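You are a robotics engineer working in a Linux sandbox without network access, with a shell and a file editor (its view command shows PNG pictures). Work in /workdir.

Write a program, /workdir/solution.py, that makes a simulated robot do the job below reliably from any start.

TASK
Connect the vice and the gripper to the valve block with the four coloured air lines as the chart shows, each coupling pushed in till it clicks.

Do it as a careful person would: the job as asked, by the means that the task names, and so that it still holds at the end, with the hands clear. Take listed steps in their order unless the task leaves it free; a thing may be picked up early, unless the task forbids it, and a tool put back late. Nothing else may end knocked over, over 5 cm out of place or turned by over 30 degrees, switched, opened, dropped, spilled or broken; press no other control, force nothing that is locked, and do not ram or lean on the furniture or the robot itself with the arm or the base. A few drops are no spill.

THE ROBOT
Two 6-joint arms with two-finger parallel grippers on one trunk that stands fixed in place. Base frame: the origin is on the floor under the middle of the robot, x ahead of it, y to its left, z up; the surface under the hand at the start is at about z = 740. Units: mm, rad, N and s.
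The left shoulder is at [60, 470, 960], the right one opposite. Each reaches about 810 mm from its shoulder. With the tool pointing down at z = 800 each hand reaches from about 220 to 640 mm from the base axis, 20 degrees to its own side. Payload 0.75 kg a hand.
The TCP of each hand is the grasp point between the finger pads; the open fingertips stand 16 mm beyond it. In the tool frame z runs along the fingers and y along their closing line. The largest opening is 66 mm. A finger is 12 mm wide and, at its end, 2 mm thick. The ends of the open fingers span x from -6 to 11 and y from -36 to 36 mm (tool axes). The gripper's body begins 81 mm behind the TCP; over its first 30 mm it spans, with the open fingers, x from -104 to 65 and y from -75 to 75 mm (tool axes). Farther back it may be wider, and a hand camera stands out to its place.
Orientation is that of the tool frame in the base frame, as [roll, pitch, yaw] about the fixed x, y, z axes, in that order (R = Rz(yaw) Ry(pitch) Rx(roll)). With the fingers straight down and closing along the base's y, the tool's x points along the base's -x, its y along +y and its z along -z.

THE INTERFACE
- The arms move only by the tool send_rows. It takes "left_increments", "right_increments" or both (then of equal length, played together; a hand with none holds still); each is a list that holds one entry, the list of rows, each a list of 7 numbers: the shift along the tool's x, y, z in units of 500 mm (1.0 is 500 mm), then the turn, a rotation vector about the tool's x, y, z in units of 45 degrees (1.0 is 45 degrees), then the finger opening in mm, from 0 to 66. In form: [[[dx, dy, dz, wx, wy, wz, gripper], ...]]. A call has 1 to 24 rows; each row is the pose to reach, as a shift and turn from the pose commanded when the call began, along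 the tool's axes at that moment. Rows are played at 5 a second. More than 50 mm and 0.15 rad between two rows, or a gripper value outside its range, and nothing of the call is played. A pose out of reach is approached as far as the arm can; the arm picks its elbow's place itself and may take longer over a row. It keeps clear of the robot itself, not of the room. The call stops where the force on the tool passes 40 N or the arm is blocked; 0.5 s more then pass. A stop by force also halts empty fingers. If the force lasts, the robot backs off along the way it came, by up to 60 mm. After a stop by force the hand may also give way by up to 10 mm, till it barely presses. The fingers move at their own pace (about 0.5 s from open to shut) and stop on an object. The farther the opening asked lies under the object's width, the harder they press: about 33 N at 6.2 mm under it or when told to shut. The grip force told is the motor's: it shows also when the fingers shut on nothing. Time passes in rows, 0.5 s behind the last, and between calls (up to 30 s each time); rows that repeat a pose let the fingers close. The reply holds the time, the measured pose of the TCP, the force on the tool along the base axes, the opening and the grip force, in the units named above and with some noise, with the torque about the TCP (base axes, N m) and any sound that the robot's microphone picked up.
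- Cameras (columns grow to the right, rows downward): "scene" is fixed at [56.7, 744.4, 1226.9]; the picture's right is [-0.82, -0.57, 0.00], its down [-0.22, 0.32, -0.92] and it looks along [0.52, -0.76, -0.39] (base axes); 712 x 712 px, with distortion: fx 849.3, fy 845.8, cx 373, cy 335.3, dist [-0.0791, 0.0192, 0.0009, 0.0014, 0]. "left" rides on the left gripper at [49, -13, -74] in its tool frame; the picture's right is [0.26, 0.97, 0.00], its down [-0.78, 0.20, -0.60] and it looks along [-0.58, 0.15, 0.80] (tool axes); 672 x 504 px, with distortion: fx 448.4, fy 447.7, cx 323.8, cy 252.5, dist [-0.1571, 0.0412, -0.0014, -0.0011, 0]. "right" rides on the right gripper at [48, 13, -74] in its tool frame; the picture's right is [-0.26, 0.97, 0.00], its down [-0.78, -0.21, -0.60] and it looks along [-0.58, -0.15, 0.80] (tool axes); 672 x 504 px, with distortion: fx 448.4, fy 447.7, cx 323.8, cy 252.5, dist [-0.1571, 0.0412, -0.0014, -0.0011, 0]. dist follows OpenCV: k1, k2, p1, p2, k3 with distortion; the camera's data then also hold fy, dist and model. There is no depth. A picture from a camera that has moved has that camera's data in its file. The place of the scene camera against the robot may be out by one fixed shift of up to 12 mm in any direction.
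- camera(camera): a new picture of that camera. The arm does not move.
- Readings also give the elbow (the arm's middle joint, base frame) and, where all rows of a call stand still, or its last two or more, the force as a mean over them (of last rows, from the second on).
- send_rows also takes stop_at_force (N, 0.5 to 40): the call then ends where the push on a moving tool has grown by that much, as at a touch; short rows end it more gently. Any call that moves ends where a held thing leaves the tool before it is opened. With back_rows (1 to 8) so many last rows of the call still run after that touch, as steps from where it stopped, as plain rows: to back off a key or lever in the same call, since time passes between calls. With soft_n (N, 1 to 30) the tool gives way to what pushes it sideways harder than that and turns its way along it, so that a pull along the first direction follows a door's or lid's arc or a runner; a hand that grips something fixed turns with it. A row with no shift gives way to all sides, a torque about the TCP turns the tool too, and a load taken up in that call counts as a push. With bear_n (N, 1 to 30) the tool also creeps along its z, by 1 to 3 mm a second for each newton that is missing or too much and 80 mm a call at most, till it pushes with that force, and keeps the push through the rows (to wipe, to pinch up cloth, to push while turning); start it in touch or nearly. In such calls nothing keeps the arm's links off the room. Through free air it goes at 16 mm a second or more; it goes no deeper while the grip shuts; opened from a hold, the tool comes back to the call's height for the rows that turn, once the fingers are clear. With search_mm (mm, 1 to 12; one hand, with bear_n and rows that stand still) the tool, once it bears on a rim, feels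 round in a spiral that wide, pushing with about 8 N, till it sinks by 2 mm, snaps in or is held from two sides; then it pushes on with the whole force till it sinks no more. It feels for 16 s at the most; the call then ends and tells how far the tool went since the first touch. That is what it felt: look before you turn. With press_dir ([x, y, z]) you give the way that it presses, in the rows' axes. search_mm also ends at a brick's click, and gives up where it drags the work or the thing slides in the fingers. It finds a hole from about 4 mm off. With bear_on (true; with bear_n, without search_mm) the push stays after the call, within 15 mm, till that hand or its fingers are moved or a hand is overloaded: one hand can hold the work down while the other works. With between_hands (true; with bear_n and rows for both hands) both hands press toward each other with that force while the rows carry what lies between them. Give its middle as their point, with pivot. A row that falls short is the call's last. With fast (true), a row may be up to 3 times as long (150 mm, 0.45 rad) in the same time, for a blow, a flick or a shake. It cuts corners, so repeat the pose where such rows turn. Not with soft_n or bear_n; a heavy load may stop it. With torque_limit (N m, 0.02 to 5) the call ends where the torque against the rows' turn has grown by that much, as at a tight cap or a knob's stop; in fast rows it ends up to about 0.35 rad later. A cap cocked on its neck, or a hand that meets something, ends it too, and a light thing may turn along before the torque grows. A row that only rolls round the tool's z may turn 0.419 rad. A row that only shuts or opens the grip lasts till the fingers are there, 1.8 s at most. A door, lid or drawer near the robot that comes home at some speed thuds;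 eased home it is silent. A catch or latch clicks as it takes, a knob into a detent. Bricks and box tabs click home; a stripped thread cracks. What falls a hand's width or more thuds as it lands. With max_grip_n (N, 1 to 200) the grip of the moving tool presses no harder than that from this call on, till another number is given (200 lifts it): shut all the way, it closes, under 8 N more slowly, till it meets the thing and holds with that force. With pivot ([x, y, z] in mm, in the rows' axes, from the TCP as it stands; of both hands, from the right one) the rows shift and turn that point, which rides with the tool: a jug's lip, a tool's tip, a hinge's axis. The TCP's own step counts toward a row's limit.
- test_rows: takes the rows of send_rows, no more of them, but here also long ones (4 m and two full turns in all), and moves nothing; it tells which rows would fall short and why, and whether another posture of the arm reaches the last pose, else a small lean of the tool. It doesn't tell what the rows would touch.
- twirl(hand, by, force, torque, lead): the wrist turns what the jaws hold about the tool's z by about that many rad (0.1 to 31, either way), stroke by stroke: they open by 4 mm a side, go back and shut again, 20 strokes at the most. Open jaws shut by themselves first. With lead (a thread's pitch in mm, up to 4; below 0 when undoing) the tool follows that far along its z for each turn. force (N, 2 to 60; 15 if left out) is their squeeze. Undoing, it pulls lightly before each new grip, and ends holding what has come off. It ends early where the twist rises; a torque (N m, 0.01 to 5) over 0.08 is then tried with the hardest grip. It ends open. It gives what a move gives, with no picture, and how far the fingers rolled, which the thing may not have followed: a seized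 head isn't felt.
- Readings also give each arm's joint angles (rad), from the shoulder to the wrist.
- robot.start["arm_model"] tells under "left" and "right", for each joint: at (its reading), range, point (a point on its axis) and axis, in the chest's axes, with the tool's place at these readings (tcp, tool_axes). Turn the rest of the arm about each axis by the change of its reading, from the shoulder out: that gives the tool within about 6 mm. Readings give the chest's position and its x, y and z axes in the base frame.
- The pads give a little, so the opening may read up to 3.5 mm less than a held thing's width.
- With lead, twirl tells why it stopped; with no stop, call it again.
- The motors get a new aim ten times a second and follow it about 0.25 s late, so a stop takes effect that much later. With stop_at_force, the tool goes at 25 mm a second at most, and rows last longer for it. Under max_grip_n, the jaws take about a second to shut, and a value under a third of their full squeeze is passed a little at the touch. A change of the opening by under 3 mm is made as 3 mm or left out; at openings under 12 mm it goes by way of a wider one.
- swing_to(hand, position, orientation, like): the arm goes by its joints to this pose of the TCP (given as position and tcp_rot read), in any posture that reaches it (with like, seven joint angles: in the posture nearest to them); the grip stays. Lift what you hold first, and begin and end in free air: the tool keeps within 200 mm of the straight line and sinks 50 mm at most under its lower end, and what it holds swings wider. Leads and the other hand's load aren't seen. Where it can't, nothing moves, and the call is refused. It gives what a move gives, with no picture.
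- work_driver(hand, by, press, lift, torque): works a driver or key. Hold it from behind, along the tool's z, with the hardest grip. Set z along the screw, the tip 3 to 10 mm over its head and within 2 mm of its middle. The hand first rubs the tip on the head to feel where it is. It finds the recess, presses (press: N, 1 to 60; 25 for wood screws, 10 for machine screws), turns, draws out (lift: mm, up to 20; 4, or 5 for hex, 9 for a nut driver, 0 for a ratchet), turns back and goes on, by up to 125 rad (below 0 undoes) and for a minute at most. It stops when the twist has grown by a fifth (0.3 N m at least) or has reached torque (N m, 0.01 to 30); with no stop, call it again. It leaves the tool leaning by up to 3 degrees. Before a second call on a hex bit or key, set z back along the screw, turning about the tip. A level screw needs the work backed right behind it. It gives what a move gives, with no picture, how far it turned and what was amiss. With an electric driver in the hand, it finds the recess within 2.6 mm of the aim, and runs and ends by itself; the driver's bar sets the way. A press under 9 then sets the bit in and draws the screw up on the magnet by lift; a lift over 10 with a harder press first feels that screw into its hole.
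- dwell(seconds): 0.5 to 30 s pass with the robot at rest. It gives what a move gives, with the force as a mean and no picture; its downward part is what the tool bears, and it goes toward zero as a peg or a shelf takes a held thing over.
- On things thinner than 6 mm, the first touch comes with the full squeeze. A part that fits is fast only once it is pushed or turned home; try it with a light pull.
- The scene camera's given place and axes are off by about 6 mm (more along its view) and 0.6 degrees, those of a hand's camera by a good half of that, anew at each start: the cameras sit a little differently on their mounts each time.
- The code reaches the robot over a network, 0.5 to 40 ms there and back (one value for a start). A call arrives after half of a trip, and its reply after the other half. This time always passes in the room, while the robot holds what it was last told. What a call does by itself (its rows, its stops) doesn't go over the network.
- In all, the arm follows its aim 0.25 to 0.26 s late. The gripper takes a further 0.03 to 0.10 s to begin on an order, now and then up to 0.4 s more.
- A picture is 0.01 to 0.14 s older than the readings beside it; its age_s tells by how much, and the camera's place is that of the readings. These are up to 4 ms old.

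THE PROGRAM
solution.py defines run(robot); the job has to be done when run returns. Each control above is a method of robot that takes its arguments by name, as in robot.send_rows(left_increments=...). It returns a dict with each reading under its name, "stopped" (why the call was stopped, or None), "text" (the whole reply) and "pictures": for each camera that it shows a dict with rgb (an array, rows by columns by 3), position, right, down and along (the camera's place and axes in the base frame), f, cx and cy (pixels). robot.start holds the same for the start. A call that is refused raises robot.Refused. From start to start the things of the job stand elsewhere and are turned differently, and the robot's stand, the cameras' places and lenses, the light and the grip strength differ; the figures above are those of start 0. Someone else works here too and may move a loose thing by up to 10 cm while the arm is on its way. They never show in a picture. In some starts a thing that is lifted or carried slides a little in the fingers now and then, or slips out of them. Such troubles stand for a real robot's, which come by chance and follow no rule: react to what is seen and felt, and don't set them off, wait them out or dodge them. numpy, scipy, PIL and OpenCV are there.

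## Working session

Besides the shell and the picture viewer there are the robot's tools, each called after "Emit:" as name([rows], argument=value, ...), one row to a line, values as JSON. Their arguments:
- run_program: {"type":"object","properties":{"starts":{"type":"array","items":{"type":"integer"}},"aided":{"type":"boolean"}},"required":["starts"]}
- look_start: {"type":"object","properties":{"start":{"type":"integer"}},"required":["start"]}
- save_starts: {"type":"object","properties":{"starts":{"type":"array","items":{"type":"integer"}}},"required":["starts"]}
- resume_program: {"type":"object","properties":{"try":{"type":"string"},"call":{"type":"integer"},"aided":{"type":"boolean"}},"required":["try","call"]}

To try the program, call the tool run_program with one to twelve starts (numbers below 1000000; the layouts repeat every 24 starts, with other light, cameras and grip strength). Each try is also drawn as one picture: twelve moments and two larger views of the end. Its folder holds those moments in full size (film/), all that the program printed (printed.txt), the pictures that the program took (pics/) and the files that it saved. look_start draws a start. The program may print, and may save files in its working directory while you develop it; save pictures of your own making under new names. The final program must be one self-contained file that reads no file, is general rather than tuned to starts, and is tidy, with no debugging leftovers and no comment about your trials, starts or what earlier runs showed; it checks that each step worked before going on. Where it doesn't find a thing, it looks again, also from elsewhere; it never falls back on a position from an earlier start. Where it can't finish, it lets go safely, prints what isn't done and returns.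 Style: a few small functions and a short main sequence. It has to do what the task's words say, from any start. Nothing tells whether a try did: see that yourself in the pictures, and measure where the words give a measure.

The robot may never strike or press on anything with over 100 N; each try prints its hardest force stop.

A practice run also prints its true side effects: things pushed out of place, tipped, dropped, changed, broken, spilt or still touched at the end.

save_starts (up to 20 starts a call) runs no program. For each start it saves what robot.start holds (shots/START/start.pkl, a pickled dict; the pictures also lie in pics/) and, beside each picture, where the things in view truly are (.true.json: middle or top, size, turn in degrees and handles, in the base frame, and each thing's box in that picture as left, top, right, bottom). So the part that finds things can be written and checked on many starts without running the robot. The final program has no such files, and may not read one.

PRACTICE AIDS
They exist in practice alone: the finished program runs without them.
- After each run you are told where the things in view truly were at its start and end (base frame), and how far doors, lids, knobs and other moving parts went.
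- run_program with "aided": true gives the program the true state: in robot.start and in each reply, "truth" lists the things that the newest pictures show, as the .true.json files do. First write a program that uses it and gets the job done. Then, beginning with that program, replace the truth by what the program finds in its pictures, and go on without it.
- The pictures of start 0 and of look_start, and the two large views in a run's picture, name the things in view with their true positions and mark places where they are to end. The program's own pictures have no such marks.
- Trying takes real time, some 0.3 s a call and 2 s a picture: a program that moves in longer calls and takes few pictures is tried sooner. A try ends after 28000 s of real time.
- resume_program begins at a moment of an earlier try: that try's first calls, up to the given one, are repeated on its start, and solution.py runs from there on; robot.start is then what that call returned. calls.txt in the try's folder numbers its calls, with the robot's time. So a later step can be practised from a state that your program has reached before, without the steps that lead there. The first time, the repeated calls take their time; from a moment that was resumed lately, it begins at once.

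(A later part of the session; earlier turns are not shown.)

Emit:
run_program(starts=[336,339,342,344,346,348,350,351,353,355,357,359])

```text
start 336: the program ran to its end; ended at 1112 s after 678 calls; force stops 0; side effects: none; picture: runs/061_start336/film.png
truly, at the start (base frame, mm): blue air line middle [469.0, 234.0, 744.0]; blue coupling middle [417.0, 99.0, 747.0], turned 53.0 degrees; blue coupling middle [465.0, 90.0, 747.0], turned 92.0 degrees; yellow air line middle [363.0, -189.0, 744.0]; yellow coupling middle [312.0, -61.0, 747.0], turned 19.0 degrees; yellow coupling middle [356.0, -39.0, 747.0], turned 98.0 degrees; red air line middle [424.0, -206.0, 746.0]; red coupling middle [467.0, -72.0, 747.0], turned 161.0 degrees; red coupling middle [489.0, -79.0, 747.0], turned 154.0 degrees; green air line middle [409.0, 306.0, 744.0]; green coupling middle [325.0, 190.0, 747.0], turned 82.0 degrees; green coupling middle [368.0, 169.0, 747.0], turned 51.0 degrees
truly, at the end (base frame, mm): blue air line middle [421.0, 58.0, 767.0]; blue coupling middle [533.0, 176.0, 782.0], turned -108.0 degrees; blue coupling middle [533.0, -60.0, 781.0], turned -94.0 degrees; yellow air line middle [405.0, 101.0, 759.0]; yellow coupling middle [533.0, 224.0, 782.0], turned -87.0 degrees; yellow coupling middle [533.0, -20.0, 782.0], turned -89.0 degrees; red air line middle [405.0, -102.0, 765.0]; red coupling middle [533.0, 20.0, 782.0], turned -88.0 degrees; red coupling middle [533.0, -224.0, 782.0], turned 85.0 degrees; green air line middle [424.0, -56.0, 765.0]; green coupling middle [533.0, 60.0, 782.0], turned 127.0 degrees; green coupling middle [533.0, -176.0, 782.0], turned -92.0 degrees
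All eight couplings clicked home.

start 339: the program ran to its end; ended at 1320 s after 802 calls; force stops 0; side effects: none; picture: runs/061_start339/film.png
truly, at the start (base frame, mm): blue air line middle [456.0, 235.0, 744.0]; blue coupling middle [421.0, 96.0, 747.0], turned 21.0 degrees; blue coupling middle [469.0, 92.0, 747.0], turned 101.0 degrees; yellow air line middle [339.0, -287.0, 744.0]; yellow coupling middle [327.0, -143.0, 747.0], turned 35.0 degrees; yellow coupling middle [375.0, -147.0, 747.0], turned 108.0 degrees; red air line middle [512.0, -230.0, 744.0]; red coupling middle [448.0, -107.0, 747.0], turned 121.0 degrees; red coupling middle [491.0, -84.0, 747.0], turned 111.0 degrees; green air line middle [399.0, 127.0, 744.0]; green coupling middle [383.0, 4.0, 747.0], turned 18.0 degrees; green coupling middle [427.0, -15.0, 747.0], turned 85.0 degrees
truly, at the end (base frame, mm): blue air line middle [471.0, 72.0, 763.0]; blue coupling middle [533.0, -60.0, 782.0], turned 91.0 degrees; blue coupling middle [533.0, 176.0, 782.0], turned 90.0 degrees; yellow air line middle [404.0, 103.0, 765.0]; yellow coupling middle [533.0, 224.0, 782.0], turned 89.0 degrees; yellow coupling middle [533.0, -20.0, 782.0], turned 90.0 degrees; red air line middle [405.0, -94.0, 769.0]; red coupling middle [533.0, 20.0, 782.0], turned -90.0 degrees; red coupling middle [533.0, -224.0, 782.0], turned 89.0 degrees; green air line middle [414.0, -79.0, 760.0]; green coupling middle [533.0, -176.0, 782.0], turned -90.0 degrees; green coupling middle [533.0, 60.0, 782.0], turned -90.0 degrees
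All eight couplings clicked home.

start 342: the program ran to its end; ended at 1351 s after 818 calls; force stops 0; side effects: none; picture: runs/061_start342/film.png
truly, at the start (base frame, mm): blue air line middle [375.0, 177.0, 744.0]; blue coupling middle [416.0, 38.0, 747.0], turned 75.0 degrees; blue coupling middle [458.0, 59.0, 747.0], turned 128.0 degrees; yellow air line middle [332.0, -287.0, 744.0]; yellow coupling middle [299.0, -146.0, 747.0], turned 43.0 degrees; yellow coupling middle [347.0, -143.0, 747.0], turned 117.0 degrees; red air line middle [484.0, -207.0, 744.0]; red coupling middle [412.0, -83.0, 747.0], turned 117.0 degrees; red coupling middle [456.0, -66.0, 747.0], turned 114.0 degrees; green air line middle [278.0, 226.0, 743.0]; green coupling middle [326.0, 91.0, 747.0], turned -144.0 degrees; green coupling middle [361.0, 110.0, 747.0], turned -159.0 degrees
truly, at the end (base frame, mm): blue air line middle [403.0, 56.0, 764.0]; blue coupling middle [533.0, -60.0, 782.0], turned -96.0 degrees; blue coupling middle [533.0, 176.0, 782.0], turned 91.0 degrees; yellow air line middle [404.0, 103.0, 764.0]; yellow coupling middle [533.0, 224.0, 782.0], turned -89.0 degrees; yellow coupling middle [533.0, -20.0, 782.0], turned 89.0 degrees; red air line middle [407.0, -96.0, 767.0]; red coupling middle [533.0, 20.0, 782.0], turned -89.0 degrees; red coupling middle [533.0, -224.0, 782.0], turned 89.0 degrees; green air line middle [405.0, -71.0, 762.0]; green coupling middle [533.0, -176.0, 782.0], turned -91.0 degrees; green coupling middle [533.0, 60.0, 782.0], turned 92.0 degrees
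All eight couplings clicked home.

start 344: the program ran to its end; ended at 1408 s after 853 calls; force stops 0; side effects: none; picture: runs/061_start344/film.png
truly, at the start (base frame, mm): blue air line middle [431.0, 375.0, 744.0]; blue coupling middle [422.0, 231.0, 747.0], turned 71.0 degrees; blue coupling middle [470.0, 236.0, 747.0], turned 109.0 degrees; yellow air line middle [353.0, -106.0, 747.0]; yellow coupling middle [298.0, 27.0, 748.0], turned -95.0 degrees; yellow coupling middle [349.0, 38.0, 748.0], turned -98.0 degrees; red air line middle [337.0, -66.0, 745.0]; red coupling middle [409.0, 59.0, 747.0], turned 24.0 degrees; red coupling middle [449.0, 25.0, 748.0], turned -129.0 degrees; green air line middle [374.0, 308.0, 744.0]; green coupling middle [333.0, 183.0, 747.0], turned 26.0 degrees; green coupling middle [376.0, 162.0, 747.0], turned 83.0 degrees
truly, at the end (base frame, mm): blue air line middle [403.0, 152.0, 768.0]; blue coupling middle [533.0, 40.0, 782.0], turned 90.0 degrees; blue coupling middle [533.0, 276.0, 782.0], turned 92.0 degrees; yellow air line middle [412.0, 172.0, 765.0]; yellow coupling middle [533.0, 80.0, 782.0], turned 93.0 degrees; yellow coupling middle [533.0, 324.0, 782.0], turned 95.0 degrees; red air line middle [407.0, -10.0, 763.0]; red coupling middle [533.0, 120.0, 782.0], turned -89.0 degrees; red coupling middle [533.0, -124.0, 782.0], turned 102.0 degrees; green air line middle [434.0, 44.0, 775.0]; green coupling middle [533.0, -76.0, 782.0], turned 89.0 degrees; green coupling middle [533.0, 160.0, 782.0], turned -88.0 degrees
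All eight couplings clicked home.

start 346: the program ran to its end; ended at 1094 s after 677 calls; force stops 0; side effects: none; picture: runs/061_start346/film.png
truly, at the start (base frame, mm): blue air line middle [440.0, 350.0, 744.0]; blue coupling middle [393.0, 213.0, 747.0], turned 55.0 degrees; blue coupling middle [441.0, 205.0, 747.0], turned 94.0 degrees; yellow air line middle [375.0, -40.0, 747.0]; yellow coupling middle [395.0, 105.0, 747.0], turned -10.0 degrees; yellow coupling middle [445.0, 85.0, 748.0], turned -104.0 degrees; red air line middle [455.0, -151.0, 744.0]; red coupling middle [396.0, -16.0, 747.0], turned 96.0 degrees; red coupling middle [472.0, -7.0, 747.0], turned 138.0 degrees; green air line middle [249.0, 399.0, 744.0]; green coupling middle [268.0, 257.0, 747.0], turned 158.0 degrees; green coupling middle [314.0, 271.0, 747.0], turned 139.0 degrees
truly, at the end (base frame, mm): blue air line middle [354.0, 154.0, 764.0]; blue coupling middle [483.0, 40.0, 782.0], turned 91.0 degrees; blue coupling middle [483.0, 276.0, 782.0], turned 91.0 degrees; yellow air line middle [355.0, 201.0, 762.0]; yellow coupling middle [483.0, 324.0, 782.0], turned -89.0 degrees; yellow coupling middle [483.0, 80.0, 782.0], turned 82.0 degrees; red air line middle [355.0, -1.0, 763.0]; red coupling middle [483.0, 120.0, 782.0], turned 83.0 degrees; red coupling middle [483.0, -124.0, 782.0], turned -123.0 degrees; green air line middle [353.0, 42.0, 765.0]; green coupling middle [483.0, -76.0, 782.0], turned -90.0 degrees; green coupling middle [483.0, 160.0, 782.0], turned 95.0 degrees
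All eight couplings clicked home.

start 348: the program ran to its end; ended at 1079 s after 670 calls; force stops 0; side effects: none; picture: runs/061_start348/film.png
truly, at the start (base frame, mm): blue air line middle [408.0, 224.0, 744.0]; blue coupling middle [364.0, 88.0, 747.0], turned 69.0 degrees; blue coupling middle [411.0, 78.0, 747.0], turned 71.0 degrees; yellow air line middle [226.0, -259.0, 745.0]; yellow coupling middle [196.0, -122.0, 749.0], turned -73.0 degrees; yellow coupling middle [232.0, -118.0, 747.0], turned -12.0 degrees; red air line middle [339.0, -137.0, 744.0]; red coupling middle [330.0, 5.0, 747.0], turned 129.0 degrees; red coupling middle [378.0, 4.0, 747.0], turned 65.0 degrees; green air line middle [249.0, 293.0, 744.0]; green coupling middle [240.0, 150.0, 747.0], turned 114.0 degrees; green coupling middle [288.0, 155.0, 747.0], turned 83.0 degrees; air line chart middle [724.0, 176.0, 873.0], turned -102.0 degrees
truly, at the end (base frame, mm): blue air line middle [303.0, 103.0, 767.0]; blue coupling middle [433.0, -10.0, 782.0], turned 89.0 degrees; blue coupling middle [433.0, 226.0, 782.0], turned -90.0 degrees; yellow air line middle [323.0, 151.0, 764.0]; yellow coupling middle [433.0, 274.0, 782.0], turned 92.0 degrees; yellow coupling middle [433.0, 30.0, 782.0], turned 94.0 degrees; red air line middle [305.0, -51.0, 766.0]; red coupling middle [433.0, 70.0, 782.0], turned -90.0 degrees; red coupling middle [433.0, -174.0, 782.0], turned 86.0 degrees; green air line middle [304.0, -8.0, 762.0]; green coupling middle [433.0, -126.0, 782.0], turned -100.0 degrees; green coupling middle [433.0, 110.0, 782.0], turned 92.0 degrees
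All eight couplings clicked home.

start 350: the program ran to its end; ended at 959 s after 605 calls; force stops 0; side effects: none; picture: runs/061_start350/film.png
truly, at the start (base frame, mm): blue air line middle [343.0, 232.0, 744.0]; blue coupling middle [306.0, 92.0, 747.0], turned 56.0 degrees; blue coupling middle [354.0, 88.0, 747.0], turned 98.0 degrees; yellow air line middle [236.0, -282.0, 744.0]; yellow coupling middle [204.0, -142.0, 747.0], turned 43.0 degrees; yellow coupling middle [252.0, -139.0, 747.0], turned 117.0 degrees; red air line middle [328.0, -236.0, 744.0]; red coupling middle [360.0, -96.0, 747.0], turned 73.0 degrees; red coupling middle [405.0, -114.0, 747.0], turned 71.0 degrees; green air line middle [270.0, 136.0, 744.0]; green coupling middle [215.0, 8.0, 747.0], turned 60.0 degrees; green coupling middle [259.0, -10.0, 747.0], turned 68.0 degrees
truly, at the end (base frame, mm): blue air line middle [303.0, 9.0, 764.0]; blue coupling middle [433.0, -110.0, 782.0], turned -90.0 degrees; blue coupling middle [433.0, 126.0, 782.0], turned -90.0 degrees; yellow air line middle [304.0, 52.0, 763.0]; yellow coupling middle [433.0, 174.0, 782.0], turned -89.0 degrees; yellow coupling middle [433.0, -70.0, 782.0], turned 90.0 degrees; red air line middle [304.0, -151.0, 766.0]; red coupling middle [433.0, -30.0, 782.0], turned -89.0 degrees; red coupling middle [433.0, -274.0, 782.0], turned 90.0 degrees; green air line middle [305.0, -112.0, 760.0]; green coupling middle [433.0, -226.0, 782.0], turned -89.0 degrees; green coupling middle [433.0, 10.0, 782.0], turned -100.0 degrees
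All eight couplings clicked home.

start 351: the program ran to its end; ended at 1226 s after 745 calls; force stops 0; side effects: none; picture: runs/061_start351/film.png
truly, at the start (base frame, mm): blue air line middle [487.0, 197.0, 745.0]; blue coupling middle [423.0, 72.0, 747.0], turned 10.0 degrees; blue coupling middle [467.0, 52.0, 747.0], turned 73.0 degrees; yellow air line middle [293.0, -219.0, 744.0]; yellow coupling middle [302.0, -75.0, 747.0], turned 6.0 degrees; yellow coupling middle [349.0, -85.0, 747.0], turned 52.0 degrees; red air line middle [508.0, -248.0, 744.0]; red coupling middle [429.0, -130.0, 747.0], turned 115.0 degrees; red coupling middle [471.0, -108.0, 747.0], turned 126.0 degrees; green air line middle [424.0, 111.0, 744.0]; green coupling middle [401.0, -31.0, 747.0], turned 108.0 degrees; green coupling middle [449.0, -30.0, 747.0], turned 77.0 degrees
truly, at the end (base frame, mm): blue air line middle [403.0, 47.0, 766.0]; blue coupling middle [533.0, -60.0, 782.0], turned -90.0 degrees; blue coupling middle [533.0, 176.0, 782.0], turned 92.0 degrees; yellow air line middle [405.0, 102.0, 760.0]; yellow coupling middle [533.0, 224.0, 782.0], turned -89.0 degrees; yellow coupling middle [533.0, -20.0, 782.0], turned -88.0 degrees; red air line middle [409.0, -102.0, 768.0]; red coupling middle [533.0, 20.0, 782.0], turned -88.0 degrees; red coupling middle [533.0, -224.0, 782.0], turned -76.0 degrees; green air line middle [404.0, -56.0, 762.0]; green coupling middle [533.0, -176.0, 782.0], turned -91.0 degrees; green coupling middle [533.0, 60.0, 782.0], turned -91.0 degrees
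All eight couplings clicked home.

start 353: the program ran to its end; ended at 1279 s after 789 calls; force stops 0; side effects: none; picture: runs/061_start353/film.png
truly, at the start (base frame, mm): blue air line middle [425.0, 229.0, 744.0]; blue coupling middle [462.0, 89.0, 747.0], turned 88.0 degrees; blue coupling middle [505.0, 109.0, 747.0], turned 127.0 degrees; yellow air line middle [335.0, -297.0, 744.0]; yellow coupling middle [309.0, -155.0, 747.0], turned 40.0 degrees; yellow coupling middle [357.0, -154.0, 747.0], turned 22.0 degrees; red air line middle [385.0, -169.0, 744.0]; red coupling middle [385.0, -23.0, 747.0], turned 109.0 degrees; red coupling middle [425.0, -50.0, 747.0], turned 11.0 degrees; green air line middle [288.0, 262.0, 743.0]; green coupling middle [303.0, 119.0, 747.0], turned -166.0 degrees; green coupling middle [350.0, 132.0, 747.0], turned 177.0 degrees
truly, at the end (base frame, mm): blue air line middle [403.0, 55.0, 765.0]; blue coupling middle [533.0, -60.0, 782.0], turned -90.0 degrees; blue coupling middle [533.0, 176.0, 782.0], turned 91.0 degrees; yellow air line middle [404.0, 102.0, 764.0]; yellow coupling middle [533.0, 224.0, 782.0], turned 69.0 degrees; yellow coupling middle [533.0, -20.0, 782.0], turned 89.0 degrees; red air line middle [409.0, -103.0, 770.0]; red coupling middle [533.0, 20.0, 782.0], turned -89.0 degrees; red coupling middle [533.0, -224.0, 782.0], turned 91.0 degrees; green air line middle [406.0, -73.0, 762.0]; green coupling middle [533.0, -176.0, 782.0], turned 91.0 degrees; green coupling middle [533.0, 60.0, 782.0], turned -78.0 degrees
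All eight couplings clicked home.

start 355: the program ran to its end; ended at 950 s after 606 calls; force stops 0; side effects: none; picture: runs/061_start355/film.png
truly, at the start (base frame, mm): blue air line middle [420.0, 272.0, 745.0]; blue coupling middle [418.0, 132.0, 747.0], turned -138.0 degrees; blue coupling middle [454.0, 135.0, 749.0], turned -71.0 degrees; yellow air line middle [384.0, -111.0, 744.0]; yellow coupling middle [378.0, 33.0, 747.0], turned 22.0 degrees; yellow coupling middle [425.0, 28.0, 747.0], turned 113.0 degrees; red air line middle [397.0, -212.0, 747.0]; red coupling middle [348.0, -77.0, 748.0], turned -80.0 degrees; red coupling middle [393.0, -68.0, 748.0], turned -80.0 degrees; green air line middle [296.0, 213.0, 744.0]; green coupling middle [262.0, 71.0, 747.0], turned 71.0 degrees; green coupling middle [309.0, 72.0, 747.0], turned 97.0 degrees
truly, at the end (base frame, mm): blue air line middle [370.0, 64.0, 770.0]; blue coupling middle [483.0, -60.0, 782.0], turned 89.0 degrees; blue coupling middle [483.0, 176.0, 782.0], turned -88.0 degrees; yellow air line middle [361.0, 75.0, 762.0]; yellow coupling middle [483.0, 224.0, 782.0], turned -86.0 degrees; yellow coupling middle [483.0, -20.0, 782.0], turned -90.0 degrees; red air line middle [358.0, -101.0, 773.0]; red coupling middle [483.0, 20.0, 782.0], turned 90.0 degrees; red coupling middle [483.0, -224.0, 782.0], turned -136.0 degrees; green air line middle [354.0, -57.0, 762.0]; green coupling middle [483.0, -176.0, 782.0], turned -94.0 degrees; green coupling middle [483.0, 60.0, 782.0], turned -91.0 degrees
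All eight couplings clicked home.

start 357: the program ran to its end; ended at 1260 s after 762 calls; force stops 0; side effects: none; picture: runs/061_start357/film.png
truly, at the start (base frame, mm): blue air line middle [385.0, 301.0, 744.0]; blue coupling middle [374.0, 157.0, 747.0], turned 69.0 degrees; blue coupling middle [421.0, 161.0, 747.0], turned 108.0 degrees; yellow air line middle [245.0, -174.0, 744.0]; yellow coupling middle [256.0, -30.0, 747.0], turned 10.0 degrees; yellow coupling middle [303.0, -42.0, 747.0], turned 50.0 degrees; red air line middle [334.0, -228.0, 744.0]; red coupling middle [370.0, -89.0, 747.0], turned 72.0 degrees; red coupling middle [413.0, -109.0, 747.0], turned 69.0 degrees; green air line middle [299.0, 193.0, 744.0]; green coupling middle [304.0, 49.0, 747.0], turned 119.0 degrees; green coupling middle [351.0, 59.0, 747.0], turned 88.0 degrees
truly, at the end (base frame, mm): blue air line middle [353.0, 104.0, 766.0]; blue coupling middle [483.0, -10.0, 782.0], turned 90.0 degrees; blue coupling middle [483.0, 226.0, 782.0], turned 92.0 degrees; yellow air line middle [354.0, 152.0, 762.0]; yellow coupling middle [483.0, 274.0, 782.0], turned -86.0 degrees; yellow coupling middle [483.0, 30.0, 782.0], turned -80.0 degrees; red air line middle [355.0, -52.0, 765.0]; red coupling middle [483.0, 70.0, 782.0], turned -88.0 degrees; red coupling middle [483.0, -174.0, 782.0], turned 88.0 degrees; green air line middle [354.0, -8.0, 763.0]; green coupling middle [483.0, -126.0, 782.0], turned -92.0 degrees; green coupling middle [483.0, 110.0, 782.0], turned 91.0 degrees
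All eight couplings clicked home.

start 359: the program ran to its end; ended at 1261 s after 757 calls; force stops 0; side effects: none; picture: runs/061_start359/film.png
truly, at the start (base frame, mm): blue air line middle [496.0, 200.0, 744.0]; blue coupling middle [431.0, 73.0, 747.0], turned 59.0 degrees; blue coupling middle [476.0, 56.0, 747.0], turned 61.0 degrees; yellow air line middle [351.0, -303.0, 745.0]; yellow coupling middle [315.0, -162.0, 747.0], turned 43.0 degrees; yellow coupling middle [347.0, -163.0, 748.0], turned -75.0 degrees; red air line middle [394.0, -236.0, 745.0]; red coupling middle [423.0, -97.0, 747.0], turned -18.0 degrees; red coupling middle [469.0, -111.0, 747.0], turned -7.0 degrees; green air line middle [386.0, 223.0, 744.0]; green coupling middle [332.0, 90.0, 747.0], turned 95.0 degrees; green coupling middle [379.0, 79.0, 747.0], turned 64.0 degrees
truly, at the end (base frame, mm): blue air line middle [403.0, 52.0, 764.0]; blue coupling middle [533.0, -60.0, 782.0], turned 92.0 degrees; blue coupling middle [533.0, 176.0, 782.0], turned 91.0 degrees; yellow air line middle [404.0, 103.0, 764.0]; yellow coupling middle [533.0, 224.0, 782.0], turned -89.0 degrees; yellow coupling middle [533.0, -20.0, 782.0], turned 89.0 degrees; red air line middle [405.0, -103.0, 768.0]; red coupling middle [533.0, 20.0, 782.0], turned -91.0 degrees; red coupling middle [533.0, -224.0, 782.0], turned 89.0 degrees; green air line middle [404.0, -56.0, 763.0]; green coupling middle [533.0, -176.0, 782.0], turned -91.0 degrees; green coupling middle [533.0, 60.0, 782.0], turned -119.0 degrees
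All eight couplings clicked home.
```

```bash
cd /workdir; mkdir -p dev/bak61; cp dev/p*.py dev/bak61/; cp solution.py dev/bak61/solution_final.py; md5sum solution.py
```

```text
c3175ccbb9b79494c96b31ed9c924080  solution.py
```

View /workdir/runs/061_start344/film.png

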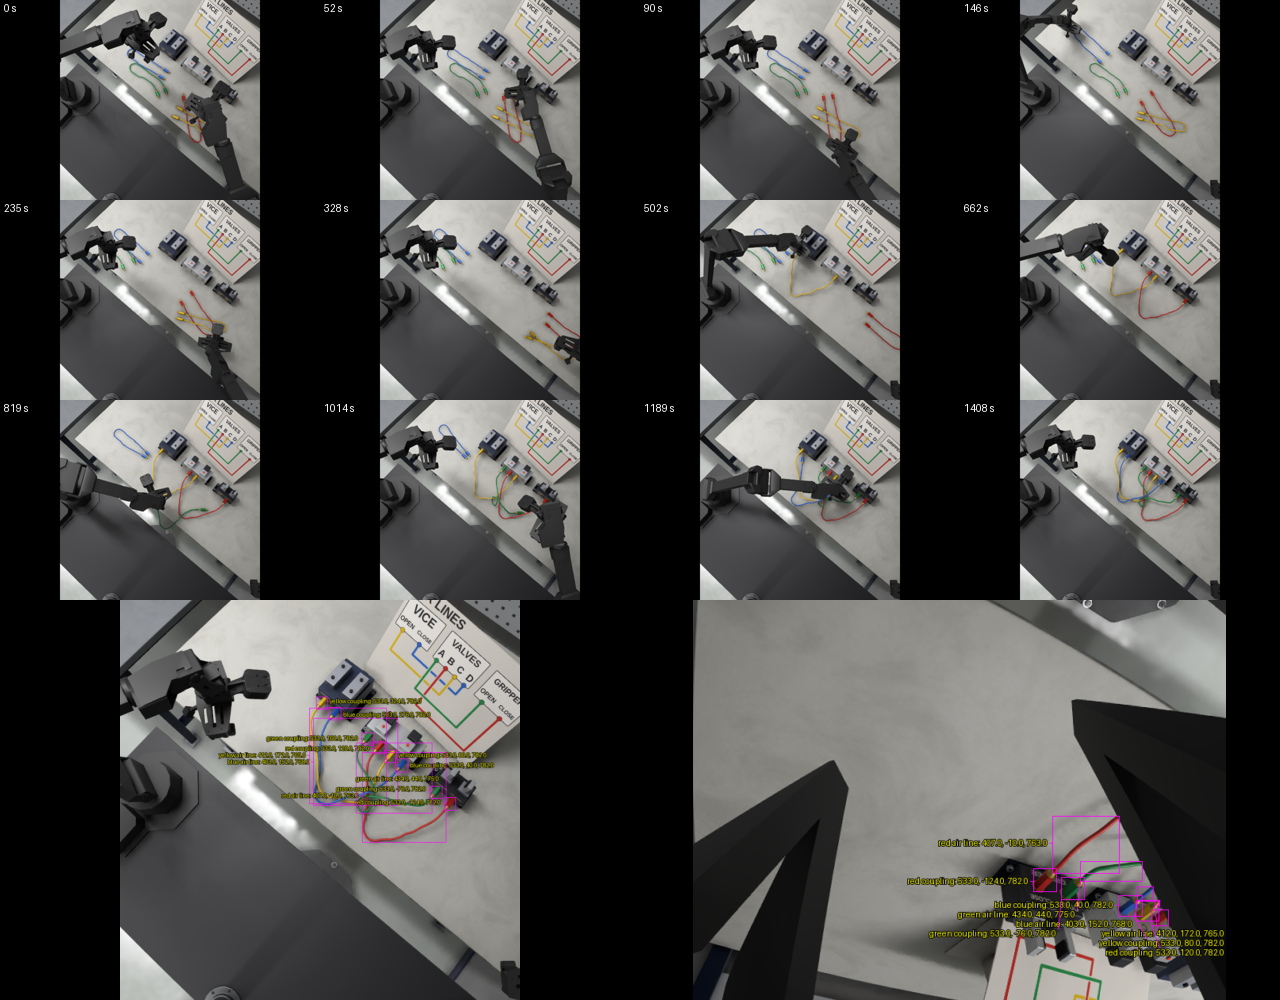

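Emit:
run_program(starts=[361,362,364,365,367,369,371,373,376,378,380,382])

```text
start 361: the program ran to its end; ended at 1714 s after 999 calls; force stops 0; side effects: none; picture: runs/062_start361/film.png
truly, at the start (base frame, mm): blue air line middle [466.0, 274.0, 744.0]; blue coupling middle [399.0, 146.0, 747.0], turned 46.0 degrees; blue coupling middle [445.0, 131.0, 747.0], turned 85.0 degrees; yellow air line middle [291.0, -245.0, 744.0]; yellow coupling middle [306.0, -101.0, 747.0], turned -10.0 degrees; yellow coupling middle [352.0, -114.0, 747.0], turned 11.0 degrees; red air line middle [499.0, -247.0, 744.0]; red coupling middle [449.0, -113.0, 747.0], turned 107.0 degrees; red coupling middle [496.0, -104.0, 747.0], turned 104.0 degrees; green air line middle [271.0, 114.0, 742.0]; green coupling middle [326.0, -19.0, 747.0], turned -136.0 degrees; green coupling middle [367.0, 7.0, 747.0], turned -155.0 degrees
truly, at the end (base frame, mm): blue air line middle [403.0, 55.0, 765.0]; blue coupling middle [533.0, -60.0, 782.0], turned 96.0 degrees; blue coupling middle [533.0, 176.0, 782.0], turned 92.0 degrees; yellow air line middle [404.0, 102.0, 761.0]; yellow coupling middle [533.0, 224.0, 782.0], turned -88.0 degrees; yellow coupling middle [533.0, -20.0, 782.0], turned 89.0 degrees; red air line middle [410.0, -95.0, 778.0]; red coupling middle [533.0, 20.0, 782.0], turned 16.0 degrees; red coupling middle [533.0, -224.0, 782.0], turned -90.0 degrees; green air line middle [404.0, -57.0, 763.0]; green coupling middle [533.0, -176.0, 782.0], turned -95.0 degrees; green coupling middle [533.0, 60.0, 782.0], turned 90.0 degrees
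All eight couplings clicked home.

start 362: the program ran to its end; ended at 1071 s after 675 calls; force stops 0; side effects: none; picture: runs/062_start362/film.png
truly, at the start (base frame, mm): blue air line middle [351.0, 301.0, 744.0]; blue coupling middle [401.0, 165.0, 747.0], turned -30.0 degrees; blue coupling middle [443.0, 190.0, 747.0], turned 150.0 degrees; yellow air line middle [322.0, -242.0, 744.0]; yellow coupling middle [270.0, -107.0, 747.0], turned 51.0 degrees; yellow coupling middle [317.0, -98.0, 747.0], turned 125.0 degrees; red air line middle [462.0, -189.0, 744.0]; red coupling middle [404.0, -60.0, 747.0], turned 107.0 degrees; red coupling middle [449.0, -44.0, 747.0], turned 115.0 degrees; green air line middle [393.0, 215.0, 750.0]; green coupling middle [344.0, 80.0, 747.0], turned 20.0 degrees; green coupling middle [392.0, 75.0, 747.0], turned -30.0 degrees
truly, at the end (base frame, mm): blue air line middle [353.0, 104.0, 766.0]; blue coupling middle [483.0, -10.0, 782.0], turned 91.0 degrees; blue coupling middle [483.0, 226.0, 782.0], turned 90.0 degrees; yellow air line middle [354.0, 153.0, 765.0]; yellow coupling middle [483.0, 274.0, 782.0], turned -90.0 degrees; yellow coupling middle [483.0, 30.0, 782.0], turned 89.0 degrees; red air line middle [355.0, -48.0, 767.0]; red coupling middle [483.0, 70.0, 782.0], turned -90.0 degrees; red coupling middle [483.0, -174.0, 782.0], turned 88.0 degrees; green air line middle [354.0, -2.0, 765.0]; green coupling middle [483.0, -126.0, 782.0], turned -90.0 degrees; green coupling middle [483.0, 110.0, 782.0], turned 91.0 degrees
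All eight couplings clicked home.

start 364: the program ran to its end; ended at 1412 s after 866 calls; force stops 0; side effects: none; picture: runs/062_start364/film.png
truly, at the start (base frame, mm): blue air line middle [477.0, 336.0, 744.0]; blue coupling middle [415.0, 219.0, 747.0], turned 14.0 degrees; blue coupling middle [454.0, 190.0, 747.0], turned 100.0 degrees; yellow air line middle [327.0, -105.0, 744.0]; yellow coupling middle [266.0, 25.0, 747.0], turned 55.0 degrees; yellow coupling middle [312.0, 38.0, 747.0], turned 129.0 degrees; red air line middle [436.0, -113.0, 744.0]; red coupling middle [421.0, 29.0, 747.0], turned 92.0 degrees; red coupling middle [469.0, 27.0, 747.0], turned 90.0 degrees; green air line middle [248.0, 361.0, 744.0]; green coupling middle [284.0, 221.0, 747.0], turned 178.0 degrees; green coupling middle [328.0, 241.0, 747.0], turned 175.0 degrees
truly, at the end (base frame, mm): blue air line middle [356.0, 141.0, 766.0]; blue coupling middle [483.0, 40.0, 782.0], turned -89.0 degrees; blue coupling middle [483.0, 276.0, 782.0], turned 91.0 degrees; yellow air line middle [371.0, 204.0, 767.0]; yellow coupling middle [483.0, 80.0, 782.0], turned 88.0 degrees; yellow coupling middle [483.0, 324.0, 782.0], turned 79.0 degrees; red air line middle [355.0, -2.0, 764.0]; red coupling middle [483.0, 120.0, 782.0], turned -91.0 degrees; red coupling middle [483.0, -124.0, 782.0], turned -91.0 degrees; green air line middle [354.0, 42.0, 764.0]; green coupling middle [483.0, -76.0, 782.0], turned -121.0 degrees; green coupling middle [483.0, 160.0, 782.0], turned 90.0 degrees
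All eight couplings clicked home.

start 365: the program ran to its end; ended at 1374 s after 844 calls; force stops 0; side effects: none; picture: runs/062_start365/film.png
truly, at the start (base frame, mm): blue air line middle [523.0, 277.0, 744.0]; blue coupling middle [424.0, 173.0, 747.0], turned 46.0 degrees; blue coupling middle [463.0, 145.0, 747.0], turned 45.0 degrees; yellow air line middle [422.0, -314.0, 744.0]; yellow coupling middle [384.0, -175.0, 747.0], turned 42.0 degrees; yellow coupling middle [431.0, -170.0, 747.0], turned 118.0 degrees; red air line middle [407.0, -174.0, 746.0]; red coupling middle [397.0, -33.0, 747.0], turned 38.0 degrees; red coupling middle [445.0, -36.0, 747.0], turned 99.0 degrees; green air line middle [305.0, 253.0, 744.0]; green coupling middle [306.0, 110.0, 747.0], turned 125.0 degrees; green coupling middle [353.0, 118.0, 747.0], turned 88.0 degrees
truly, at the end (base frame, mm): blue air line middle [403.0, 55.0, 764.0]; blue coupling middle [533.0, -60.0, 782.0], turned -91.0 degrees; blue coupling middle [533.0, 176.0, 782.0], turned 90.0 degrees; yellow air line middle [405.0, 103.0, 762.0]; yellow coupling middle [533.0, 224.0, 782.0], turned 51.0 degrees; yellow coupling middle [533.0, -20.0, 782.0], turned -86.0 degrees; red air line middle [404.0, -98.0, 766.0]; red coupling middle [533.0, 20.0, 782.0], turned -88.0 degrees; red coupling middle [533.0, -224.0, 782.0], turned 89.0 degrees; green air line middle [404.0, -58.0, 762.0]; green coupling middle [533.0, -176.0, 782.0], turned -91.0 degrees; green coupling middle [533.0, 60.0, 782.0], turned 94.0 degrees
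All eight couplings clicked home.

start 367: the program ran to its end; ended at 1033 s after 649 calls; force stops 0; side effects: none; picture: runs/062_start367/film.png
truly, at the start (base frame, mm): blue air line middle [418.0, 336.0, 744.0]; blue coupling middle [362.0, 203.0, 747.0], turned 50.0 degrees; blue coupling middle [408.0, 192.0, 747.0], turned 89.0 degrees; yellow air line middle [379.0, -14.0, 744.0]; yellow coupling middle [405.0, 108.0, 747.0], turned 143.0 degrees; yellow coupling middle [453.0, 112.0, 747.0], turned 50.0 degrees; red air line middle [472.0, -154.0, 744.0]; red coupling middle [411.0, -29.0, 747.0], turned 139.0 degrees; red coupling middle [454.0, -9.0, 747.0], turned 98.0 degrees; green air line middle [347.0, 376.0, 744.0]; green coupling middle [310.0, 237.0, 747.0], turned 52.0 degrees; air line chart middle [752.0, 13.0, 873.0], turned -78.0 degrees
truly, at the end (base frame, mm): blue air line middle [353.0, 155.0, 765.0]; blue coupling middle [483.0, 40.0, 782.0], turned 91.0 degrees; blue coupling middle [483.0, 276.0, 782.0], turned 90.0 degrees; yellow air line middle [360.0, 220.0, 764.0]; yellow coupling middle [483.0, 324.0, 782.0], turned -88.0 degrees; yellow coupling middle [483.0, 80.0, 782.0], turned 88.0 degrees; red air line middle [356.0, 4.0, 764.0]; red coupling middle [483.0, 120.0, 782.0], turned 95.0 degrees; red coupling middle [483.0, -124.0, 782.0], turned 80.0 degrees; green air line middle [354.0, 42.0, 762.0]; green coupling middle [483.0, -76.0, 782.0], turned -96.0 degrees; green coupling middle [483.0, 160.0, 782.0], turned 95.0 degrees
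All eight couplings clicked home.

start 369: the program ran to its end; ended at 1040 s after 657 calls; force stops 0; side effects: none; picture: runs/062_start369/film.png
truly, at the start (base frame, mm): blue air line middle [457.0, 256.0, 744.0]; blue coupling middle [418.0, 118.0, 747.0], turned 58.0 degrees; blue coupling middle [465.0, 113.0, 747.0], turned 97.0 degrees; yellow air line middle [315.0, -254.0, 744.0]; yellow coupling middle [274.0, -116.0, 747.0], turned 47.0 degrees; yellow coupling middle [321.0, -110.0, 747.0], turned 121.0 degrees; red air line middle [387.0, -132.0, 744.0]; red coupling middle [377.0, 11.0, 747.0], turned 90.0 degrees; red coupling middle [425.0, 6.0, 747.0], turned 88.0 degrees; green air line middle [323.0, 288.0, 744.0]; green coupling middle [257.0, 160.0, 747.0], turned 90.0 degrees; green coupling middle [303.0, 146.0, 747.0], turned 59.0 degrees
truly, at the end (base frame, mm): blue air line middle [352.0, 55.0, 766.0]; blue coupling middle [483.0, -60.0, 782.0], turned -94.0 degrees; blue coupling middle [483.0, 176.0, 782.0], turned 98.0 degrees; yellow air line middle [355.0, 102.0, 761.0]; yellow coupling middle [483.0, 224.0, 782.0], turned -88.0 degrees; yellow coupling middle [483.0, -20.0, 782.0], turned 64.0 degrees; red air line middle [354.0, -104.0, 767.0]; red coupling middle [483.0, 20.0, 782.0], turned -89.0 degrees; red coupling middle [483.0, -224.0, 782.0], turned -90.0 degrees; green air line middle [354.0, -57.0, 762.0]; green coupling middle [483.0, -176.0, 782.0], turned -92.0 degrees; green coupling middle [483.0, 60.0, 782.0], turned -176.0 degrees
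All eight couplings clicked home.

start 371: the program ran to its end; ended at 1569 s after 910 calls; force stops 0; side effects: none; picture: runs/062_start371/film.png
truly, at the start (base frame, mm): blue air line middle [517.0, 281.0, 746.0]; blue coupling middle [434.0, 168.0, 747.0], turned 92.0 degrees; blue coupling middle [474.0, 141.0, 747.0], turned 23.0 degrees; yellow air line middle [413.0, -303.0, 745.0]; yellow coupling middle [383.0, -162.0, 748.0], turned -86.0 degrees; yellow coupling middle [432.0, -160.0, 747.0], turned 150.0 degrees; red air line middle [380.0, -168.0, 744.0]; red coupling middle [429.0, -33.0, 747.0], turned 64.0 degrees; red coupling middle [471.0, -57.0, 747.0], turned 83.0 degrees; green air line middle [377.0, 187.0, 744.0]; green coupling middle [337.0, 50.0, 747.0], turned 99.0 degrees; green coupling middle [385.0, 44.0, 747.0], turned 73.0 degrees
truly, at the end (base frame, mm): blue air line middle [401.0, 51.0, 766.0]; blue coupling middle [533.0, -60.0, 782.0], turned -90.0 degrees; blue coupling middle [533.0, 176.0, 782.0], turned 91.0 degrees; yellow air line middle [423.0, 101.0, 765.0]; yellow coupling middle [533.0, 224.0, 782.0], turned -91.0 degrees; yellow coupling middle [533.0, -20.0, 782.0], turned -92.0 degrees; red air line middle [405.0, -102.0, 765.0]; red coupling middle [533.0, 20.0, 782.0], turned 91.0 degrees; red coupling middle [533.0, -224.0, 782.0], turned 95.0 degrees; green air line middle [404.0, -55.0, 762.0]; green coupling middle [533.0, -176.0, 782.0], turned -92.0 degrees; green coupling middle [533.0, 60.0, 782.0], turned 95.0 degrees
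All eight couplings clicked home.

start 373: the program ran to its end; ended at 1695 s after 1000 calls; force stops 1, the hardest at 40 N; side effects: none; picture: runs/062_start373/film.png
truly, at the start (base frame, mm): blue air line middle [417.0, 303.0, 744.0]; blue coupling middle [335.0, 186.0, 747.0], turned 52.0 degrees; blue coupling middle [377.0, 163.0, 747.0], turned 55.0 degrees; yellow air line middle [314.0, -56.0, 745.0]; yellow coupling middle [316.0, 89.0, 747.0], turned -5.0 degrees; yellow coupling middle [364.0, 80.0, 747.0], turned 5.0 degrees; red air line middle [344.0, -131.0, 744.0]; red coupling middle [333.0, 13.0, 747.0], turned 109.0 degrees; red coupling middle [381.0, 8.0, 747.0], turned 80.0 degrees; green air line middle [237.0, 367.0, 744.0]; green coupling middle [240.0, 223.0, 747.0], turned 119.0 degrees; green coupling middle [287.0, 232.0, 747.0], turned 88.0 degrees; air line chart middle [723.0, -14.0, 873.0], turned -107.0 degrees
truly, at the end (base frame, mm): blue air line middle [309.0, 99.0, 768.0]; blue coupling middle [433.0, -10.0, 783.0], turned -17.0 degrees; blue coupling middle [433.0, 226.0, 782.0], turned 91.0 degrees; yellow air line middle [333.0, 157.0, 773.0]; yellow coupling middle [433.0, 30.0, 782.0], turned -17.0 degrees; yellow coupling middle [433.0, 274.0, 782.0], turned 88.0 degrees; red air line middle [316.0, -59.0, 777.0]; red coupling middle [433.0, 70.0, 782.0], turned 90.0 degrees; red coupling middle [433.0, -174.0, 782.0], turned 90.0 degrees; green air line middle [313.0, -19.0, 781.0]; green coupling middle [433.0, 110.0, 782.0], turned -90.0 degrees; green coupling middle [433.0, -126.0, 782.0], turned -91.0 degrees
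All eight couplings clicked home.

start 376: the program ran to its end; ended at 1372 s after 821 calls; force stops 0; side effects: none; picture: runs/062_start376/film.png
truly, at the start (base frame, mm): blue air line middle [475.0, 300.0, 744.0]; blue coupling middle [455.0, 157.0, 747.0], turned 66.0 degrees; blue coupling middle [503.0, 159.0, 747.0], turned 105.0 degrees; yellow air line middle [436.0, -106.0, 744.0]; yellow coupling middle [413.0, 37.0, 747.0], turned 36.0 degrees; yellow coupling middle [462.0, 35.0, 747.0], turned 115.0 degrees; red air line middle [424.0, -211.0, 745.0]; red coupling middle [395.0, -72.0, 747.0], turned 5.0 degrees; red coupling middle [426.0, -68.0, 747.0], turned -77.0 degrees; green air line middle [356.0, 248.0, 744.0]; green coupling middle [302.0, 114.0, 747.0], turned 96.0 degrees; green coupling middle [349.0, 104.0, 747.0], turned 65.0 degrees
truly, at the end (base frame, mm): blue air line middle [403.0, 52.0, 767.0]; blue coupling middle [533.0, -60.0, 782.0], turned -93.0 degrees; blue coupling middle [533.0, 176.0, 782.0], turned 91.0 degrees; yellow air line middle [405.0, 97.0, 763.0]; yellow coupling middle [533.0, 224.0, 782.0], turned 90.0 degrees; yellow coupling middle [533.0, -20.0, 782.0], turned -89.0 degrees; red air line middle [405.0, -106.0, 768.0]; red coupling middle [533.0, 20.0, 782.0], turned -90.0 degrees; red coupling middle [533.0, -224.0, 782.0], turned -92.0 degrees; green air line middle [404.0, -48.0, 762.0]; green coupling middle [533.0, -176.0, 782.0], turned -97.0 degrees; green coupling middle [533.0, 60.0, 782.0], turned -91.0 degrees
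All eight couplings clicked home.

start 378: the program ran to its end; ended at 1157 s after 739 calls; force stops 1, the hardest at 40 N; side effects: none; picture: runs/062_start378/film.png
truly, at the start (base frame, mm): blue air line middle [430.0, 213.0, 744.0]; blue coupling middle [421.0, 69.0, 747.0], turned 70.0 degrees; blue coupling middle [469.0, 74.0, 747.0], turned 109.0 degrees; yellow air line middle [291.0, -147.0, 744.0]; yellow coupling middle [266.0, -5.0, 747.0], turned 40.0 degrees; yellow coupling middle [314.0, -4.0, 747.0], turned 114.0 degrees; red air line middle [404.0, -211.0, 744.0]; red coupling middle [381.0, -69.0, 747.0], turned 95.0 degrees; red coupling middle [429.0, -69.0, 747.0], turned 93.0 degrees; green air line middle [278.0, 239.0, 744.0]; green coupling middle [259.0, 96.0, 747.0], turned 110.0 degrees; green coupling middle [306.0, 98.0, 747.0], turned 79.0 degrees
truly, at the end (base frame, mm): blue air line middle [353.0, 58.0, 764.0]; blue coupling middle [483.0, -60.0, 782.0], turned 105.0 degrees; blue coupling middle [483.0, 176.0, 782.0], turned 91.0 degrees; yellow air line middle [355.0, 101.0, 762.0]; yellow coupling middle [483.0, 224.0, 782.0], turned -89.0 degrees; yellow coupling middle [483.0, -20.0, 782.0], turned -90.0 degrees; red air line middle [355.0, -99.0, 766.0]; red coupling middle [483.0, 20.0, 782.0], turned 90.0 degrees; red coupling middle [483.0, -224.0, 782.0], turned 89.0 degrees; green air line middle [354.0, -58.0, 763.0]; green coupling middle [483.0, -176.0, 782.0], turned -92.0 degrees; green coupling middle [483.0, 60.0, 782.0], turned 94.0 degrees
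All eight couplings clicked home.

start 380: the program ran to its end; ended at 1025 s after 635 calls; force stops 0; side effects: none; picture: runs/062_start380/film.png
truly, at the start (base frame, mm): blue air line middle [375.0, 188.0, 747.0]; blue coupling middle [412.0, 45.0, 748.0], turned -125.0 degrees; blue coupling middle [474.0, 82.0, 748.0], turned -56.0 degrees; yellow air line middle [359.0, -222.0, 744.0]; yellow coupling middle [318.0, -84.0, 747.0], turned 47.0 degrees; yellow coupling middle [366.0, -78.0, 747.0], turned 121.0 degrees; red air line middle [486.0, -203.0, 744.0]; red coupling middle [448.0, -65.0, 747.0], turned 102.0 degrees; red coupling middle [495.0, -60.0, 747.0], turned 99.0 degrees; green air line middle [391.0, 151.0, 745.0]; green coupling middle [306.0, 33.0, 748.0], turned -118.0 degrees; green coupling middle [354.0, 13.0, 747.0], turned 44.0 degrees
truly, at the end (base frame, mm): blue air line middle [405.0, 53.0, 764.0]; blue coupling middle [533.0, -60.0, 781.0], turned -93.0 degrees; blue coupling middle [533.0, 176.0, 782.0], turned -91.0 degrees; yellow air line middle [405.0, 103.0, 761.0]; yellow coupling middle [533.0, 224.0, 782.0], turned 79.0 degrees; yellow coupling middle [533.0, -20.0, 782.0], turned 88.0 degrees; red air line middle [405.0, -100.0, 763.0]; red coupling middle [533.0, 20.0, 782.0], turned 88.0 degrees; red coupling middle [533.0, -224.0, 782.0], turned 89.0 degrees; green air line middle [421.0, -61.0, 772.0]; green coupling middle [533.0, -176.0, 782.0], turned 90.0 degrees; green coupling middle [533.0, 60.0, 782.0], turned 87.0 degrees
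All eight couplings clicked home.

start 382: the program ran to its end; ended at 1526 s after 912 calls; force stops 0; side effects: none; picture: runs/062_start382/film.png
truly, at the start (base frame, mm): blue air line middle [369.0, 150.0, 748.0]; blue coupling middle [428.0, 17.0, 748.0], turned -60.0 degrees; blue coupling middle [461.0, 41.0, 748.0], turned -59.0 degrees; yellow air line middle [271.0, -293.0, 744.0]; yellow coupling middle [302.0, -152.0, 747.0], turned 111.0 degrees; red air line middle [420.0, -235.0, 744.0]; red coupling middle [421.0, -92.0, 747.0], turned 86.0 degrees; red coupling middle [468.0, -100.0, 747.0], turned 83.0 degrees; green air line middle [360.0, 99.0, 745.0]; green coupling middle [284.0, -24.0, 747.0], turned -17.0 degrees; green coupling middle [329.0, -41.0, 747.0], turned -15.0 degrees
truly, at the end (base frame, mm): blue air line middle [353.0, -42.0, 762.0]; blue coupling middle [483.0, -160.0, 782.0], turned -93.0 degrees; blue coupling middle [483.0, 76.0, 782.0], turned -90.0 degrees; yellow air line middle [354.0, 3.0, 765.0]; yellow coupling middle [483.0, 124.0, 782.0], turned 40.0 degrees; yellow coupling middle [483.0, -120.0, 782.0], turned 87.0 degrees; red air line middle [355.0, -201.0, 764.0]; red coupling middle [483.0, -80.0, 782.0], turned 91.0 degrees; red coupling middle [483.0, -324.0, 782.0], turned 88.0 degrees; green air line middle [366.0, -174.0, 761.0]; green coupling middle [483.0, -276.0, 782.0], turned 88.0 degrees; green coupling middle [483.0, -40.0, 782.0], turned 90.0 degrees
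All eight couplings clicked home.
```

```bash
cd /workdir; md5sum solution.py runs/062_start361/solution.py runs/061_start336/solution.py; head -3 runs/062_start373/calls.txt; cat runs/06[12]_*/calls.txt | sed -E 's/^ *[0-9]+ +[0-9.]+ s //' | sed -E 's/[0-9.]+/N/g' | sort | uniq -c | sort -rn | head -20 | cut -c1-220; ls runs/062_start373; cat runs/062_start373/printed.txt
```

```text
c3175ccbb9b79494c96b31ed9c924080  solution.py
c3175ccbb9b79494c96b31ed9c924080  runs/062_start361/solution.py
c3175ccbb9b79494c96b31ed9c924080  runs/061_start336/solution.py
1 1.6 s send_rows
2 1.6 s camera
3 4.1 s send_rows
  15322 send_rows
   3146 camera
      1 swing_to
calls.txt
film
film.png
pics
printed.txt
solution.py
All eight couplings clicked home.
```

```bash
cd /workdir; python3 dev/an.py '05[48]_*' | awk '/=====/{r=$2} /\[slip\]/{s[r]++} /\[pop\]/{p[r]++} END{for(k in s)print "slip",k,s[k]; for(k in p)print "pop",k,p[k]}'; grep -c "" solution.py; tail -22 solution.py
```

```text
slip 058_start302 1
slip 054_start281 1
slip 054_start264 1
slip 058_start289 1
slip 058_start301 1
pop 054_start286 1
1568
        if len(job.seated - job.unheard) == len(PORTS):
            break


def run(robot):
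    arms, job = [Arm(robot, "left"), Arm(robot, "right")], None
    try:
        row = survey(arms)
        wiring = row and read_wiring(arms, row)
        if wiring:
            job = Job(arms, row, wiring)
            connect_all(job)
        else:
            print("The ports or the chart could not be made out.")
    except robot.Refused as refusal:
        print(f"A move was refused: {refusal}")
        for arm in arms:
            let_go(arm)
    for arm in arms:
        park(arm)
    missing = [name for index, name in enumerate(PORTS) if not job or index not in job.seated - job.unheard]
    print("Not connected: " + ", ".join(missing) if missing else "All eight couplings clicked home.")
```

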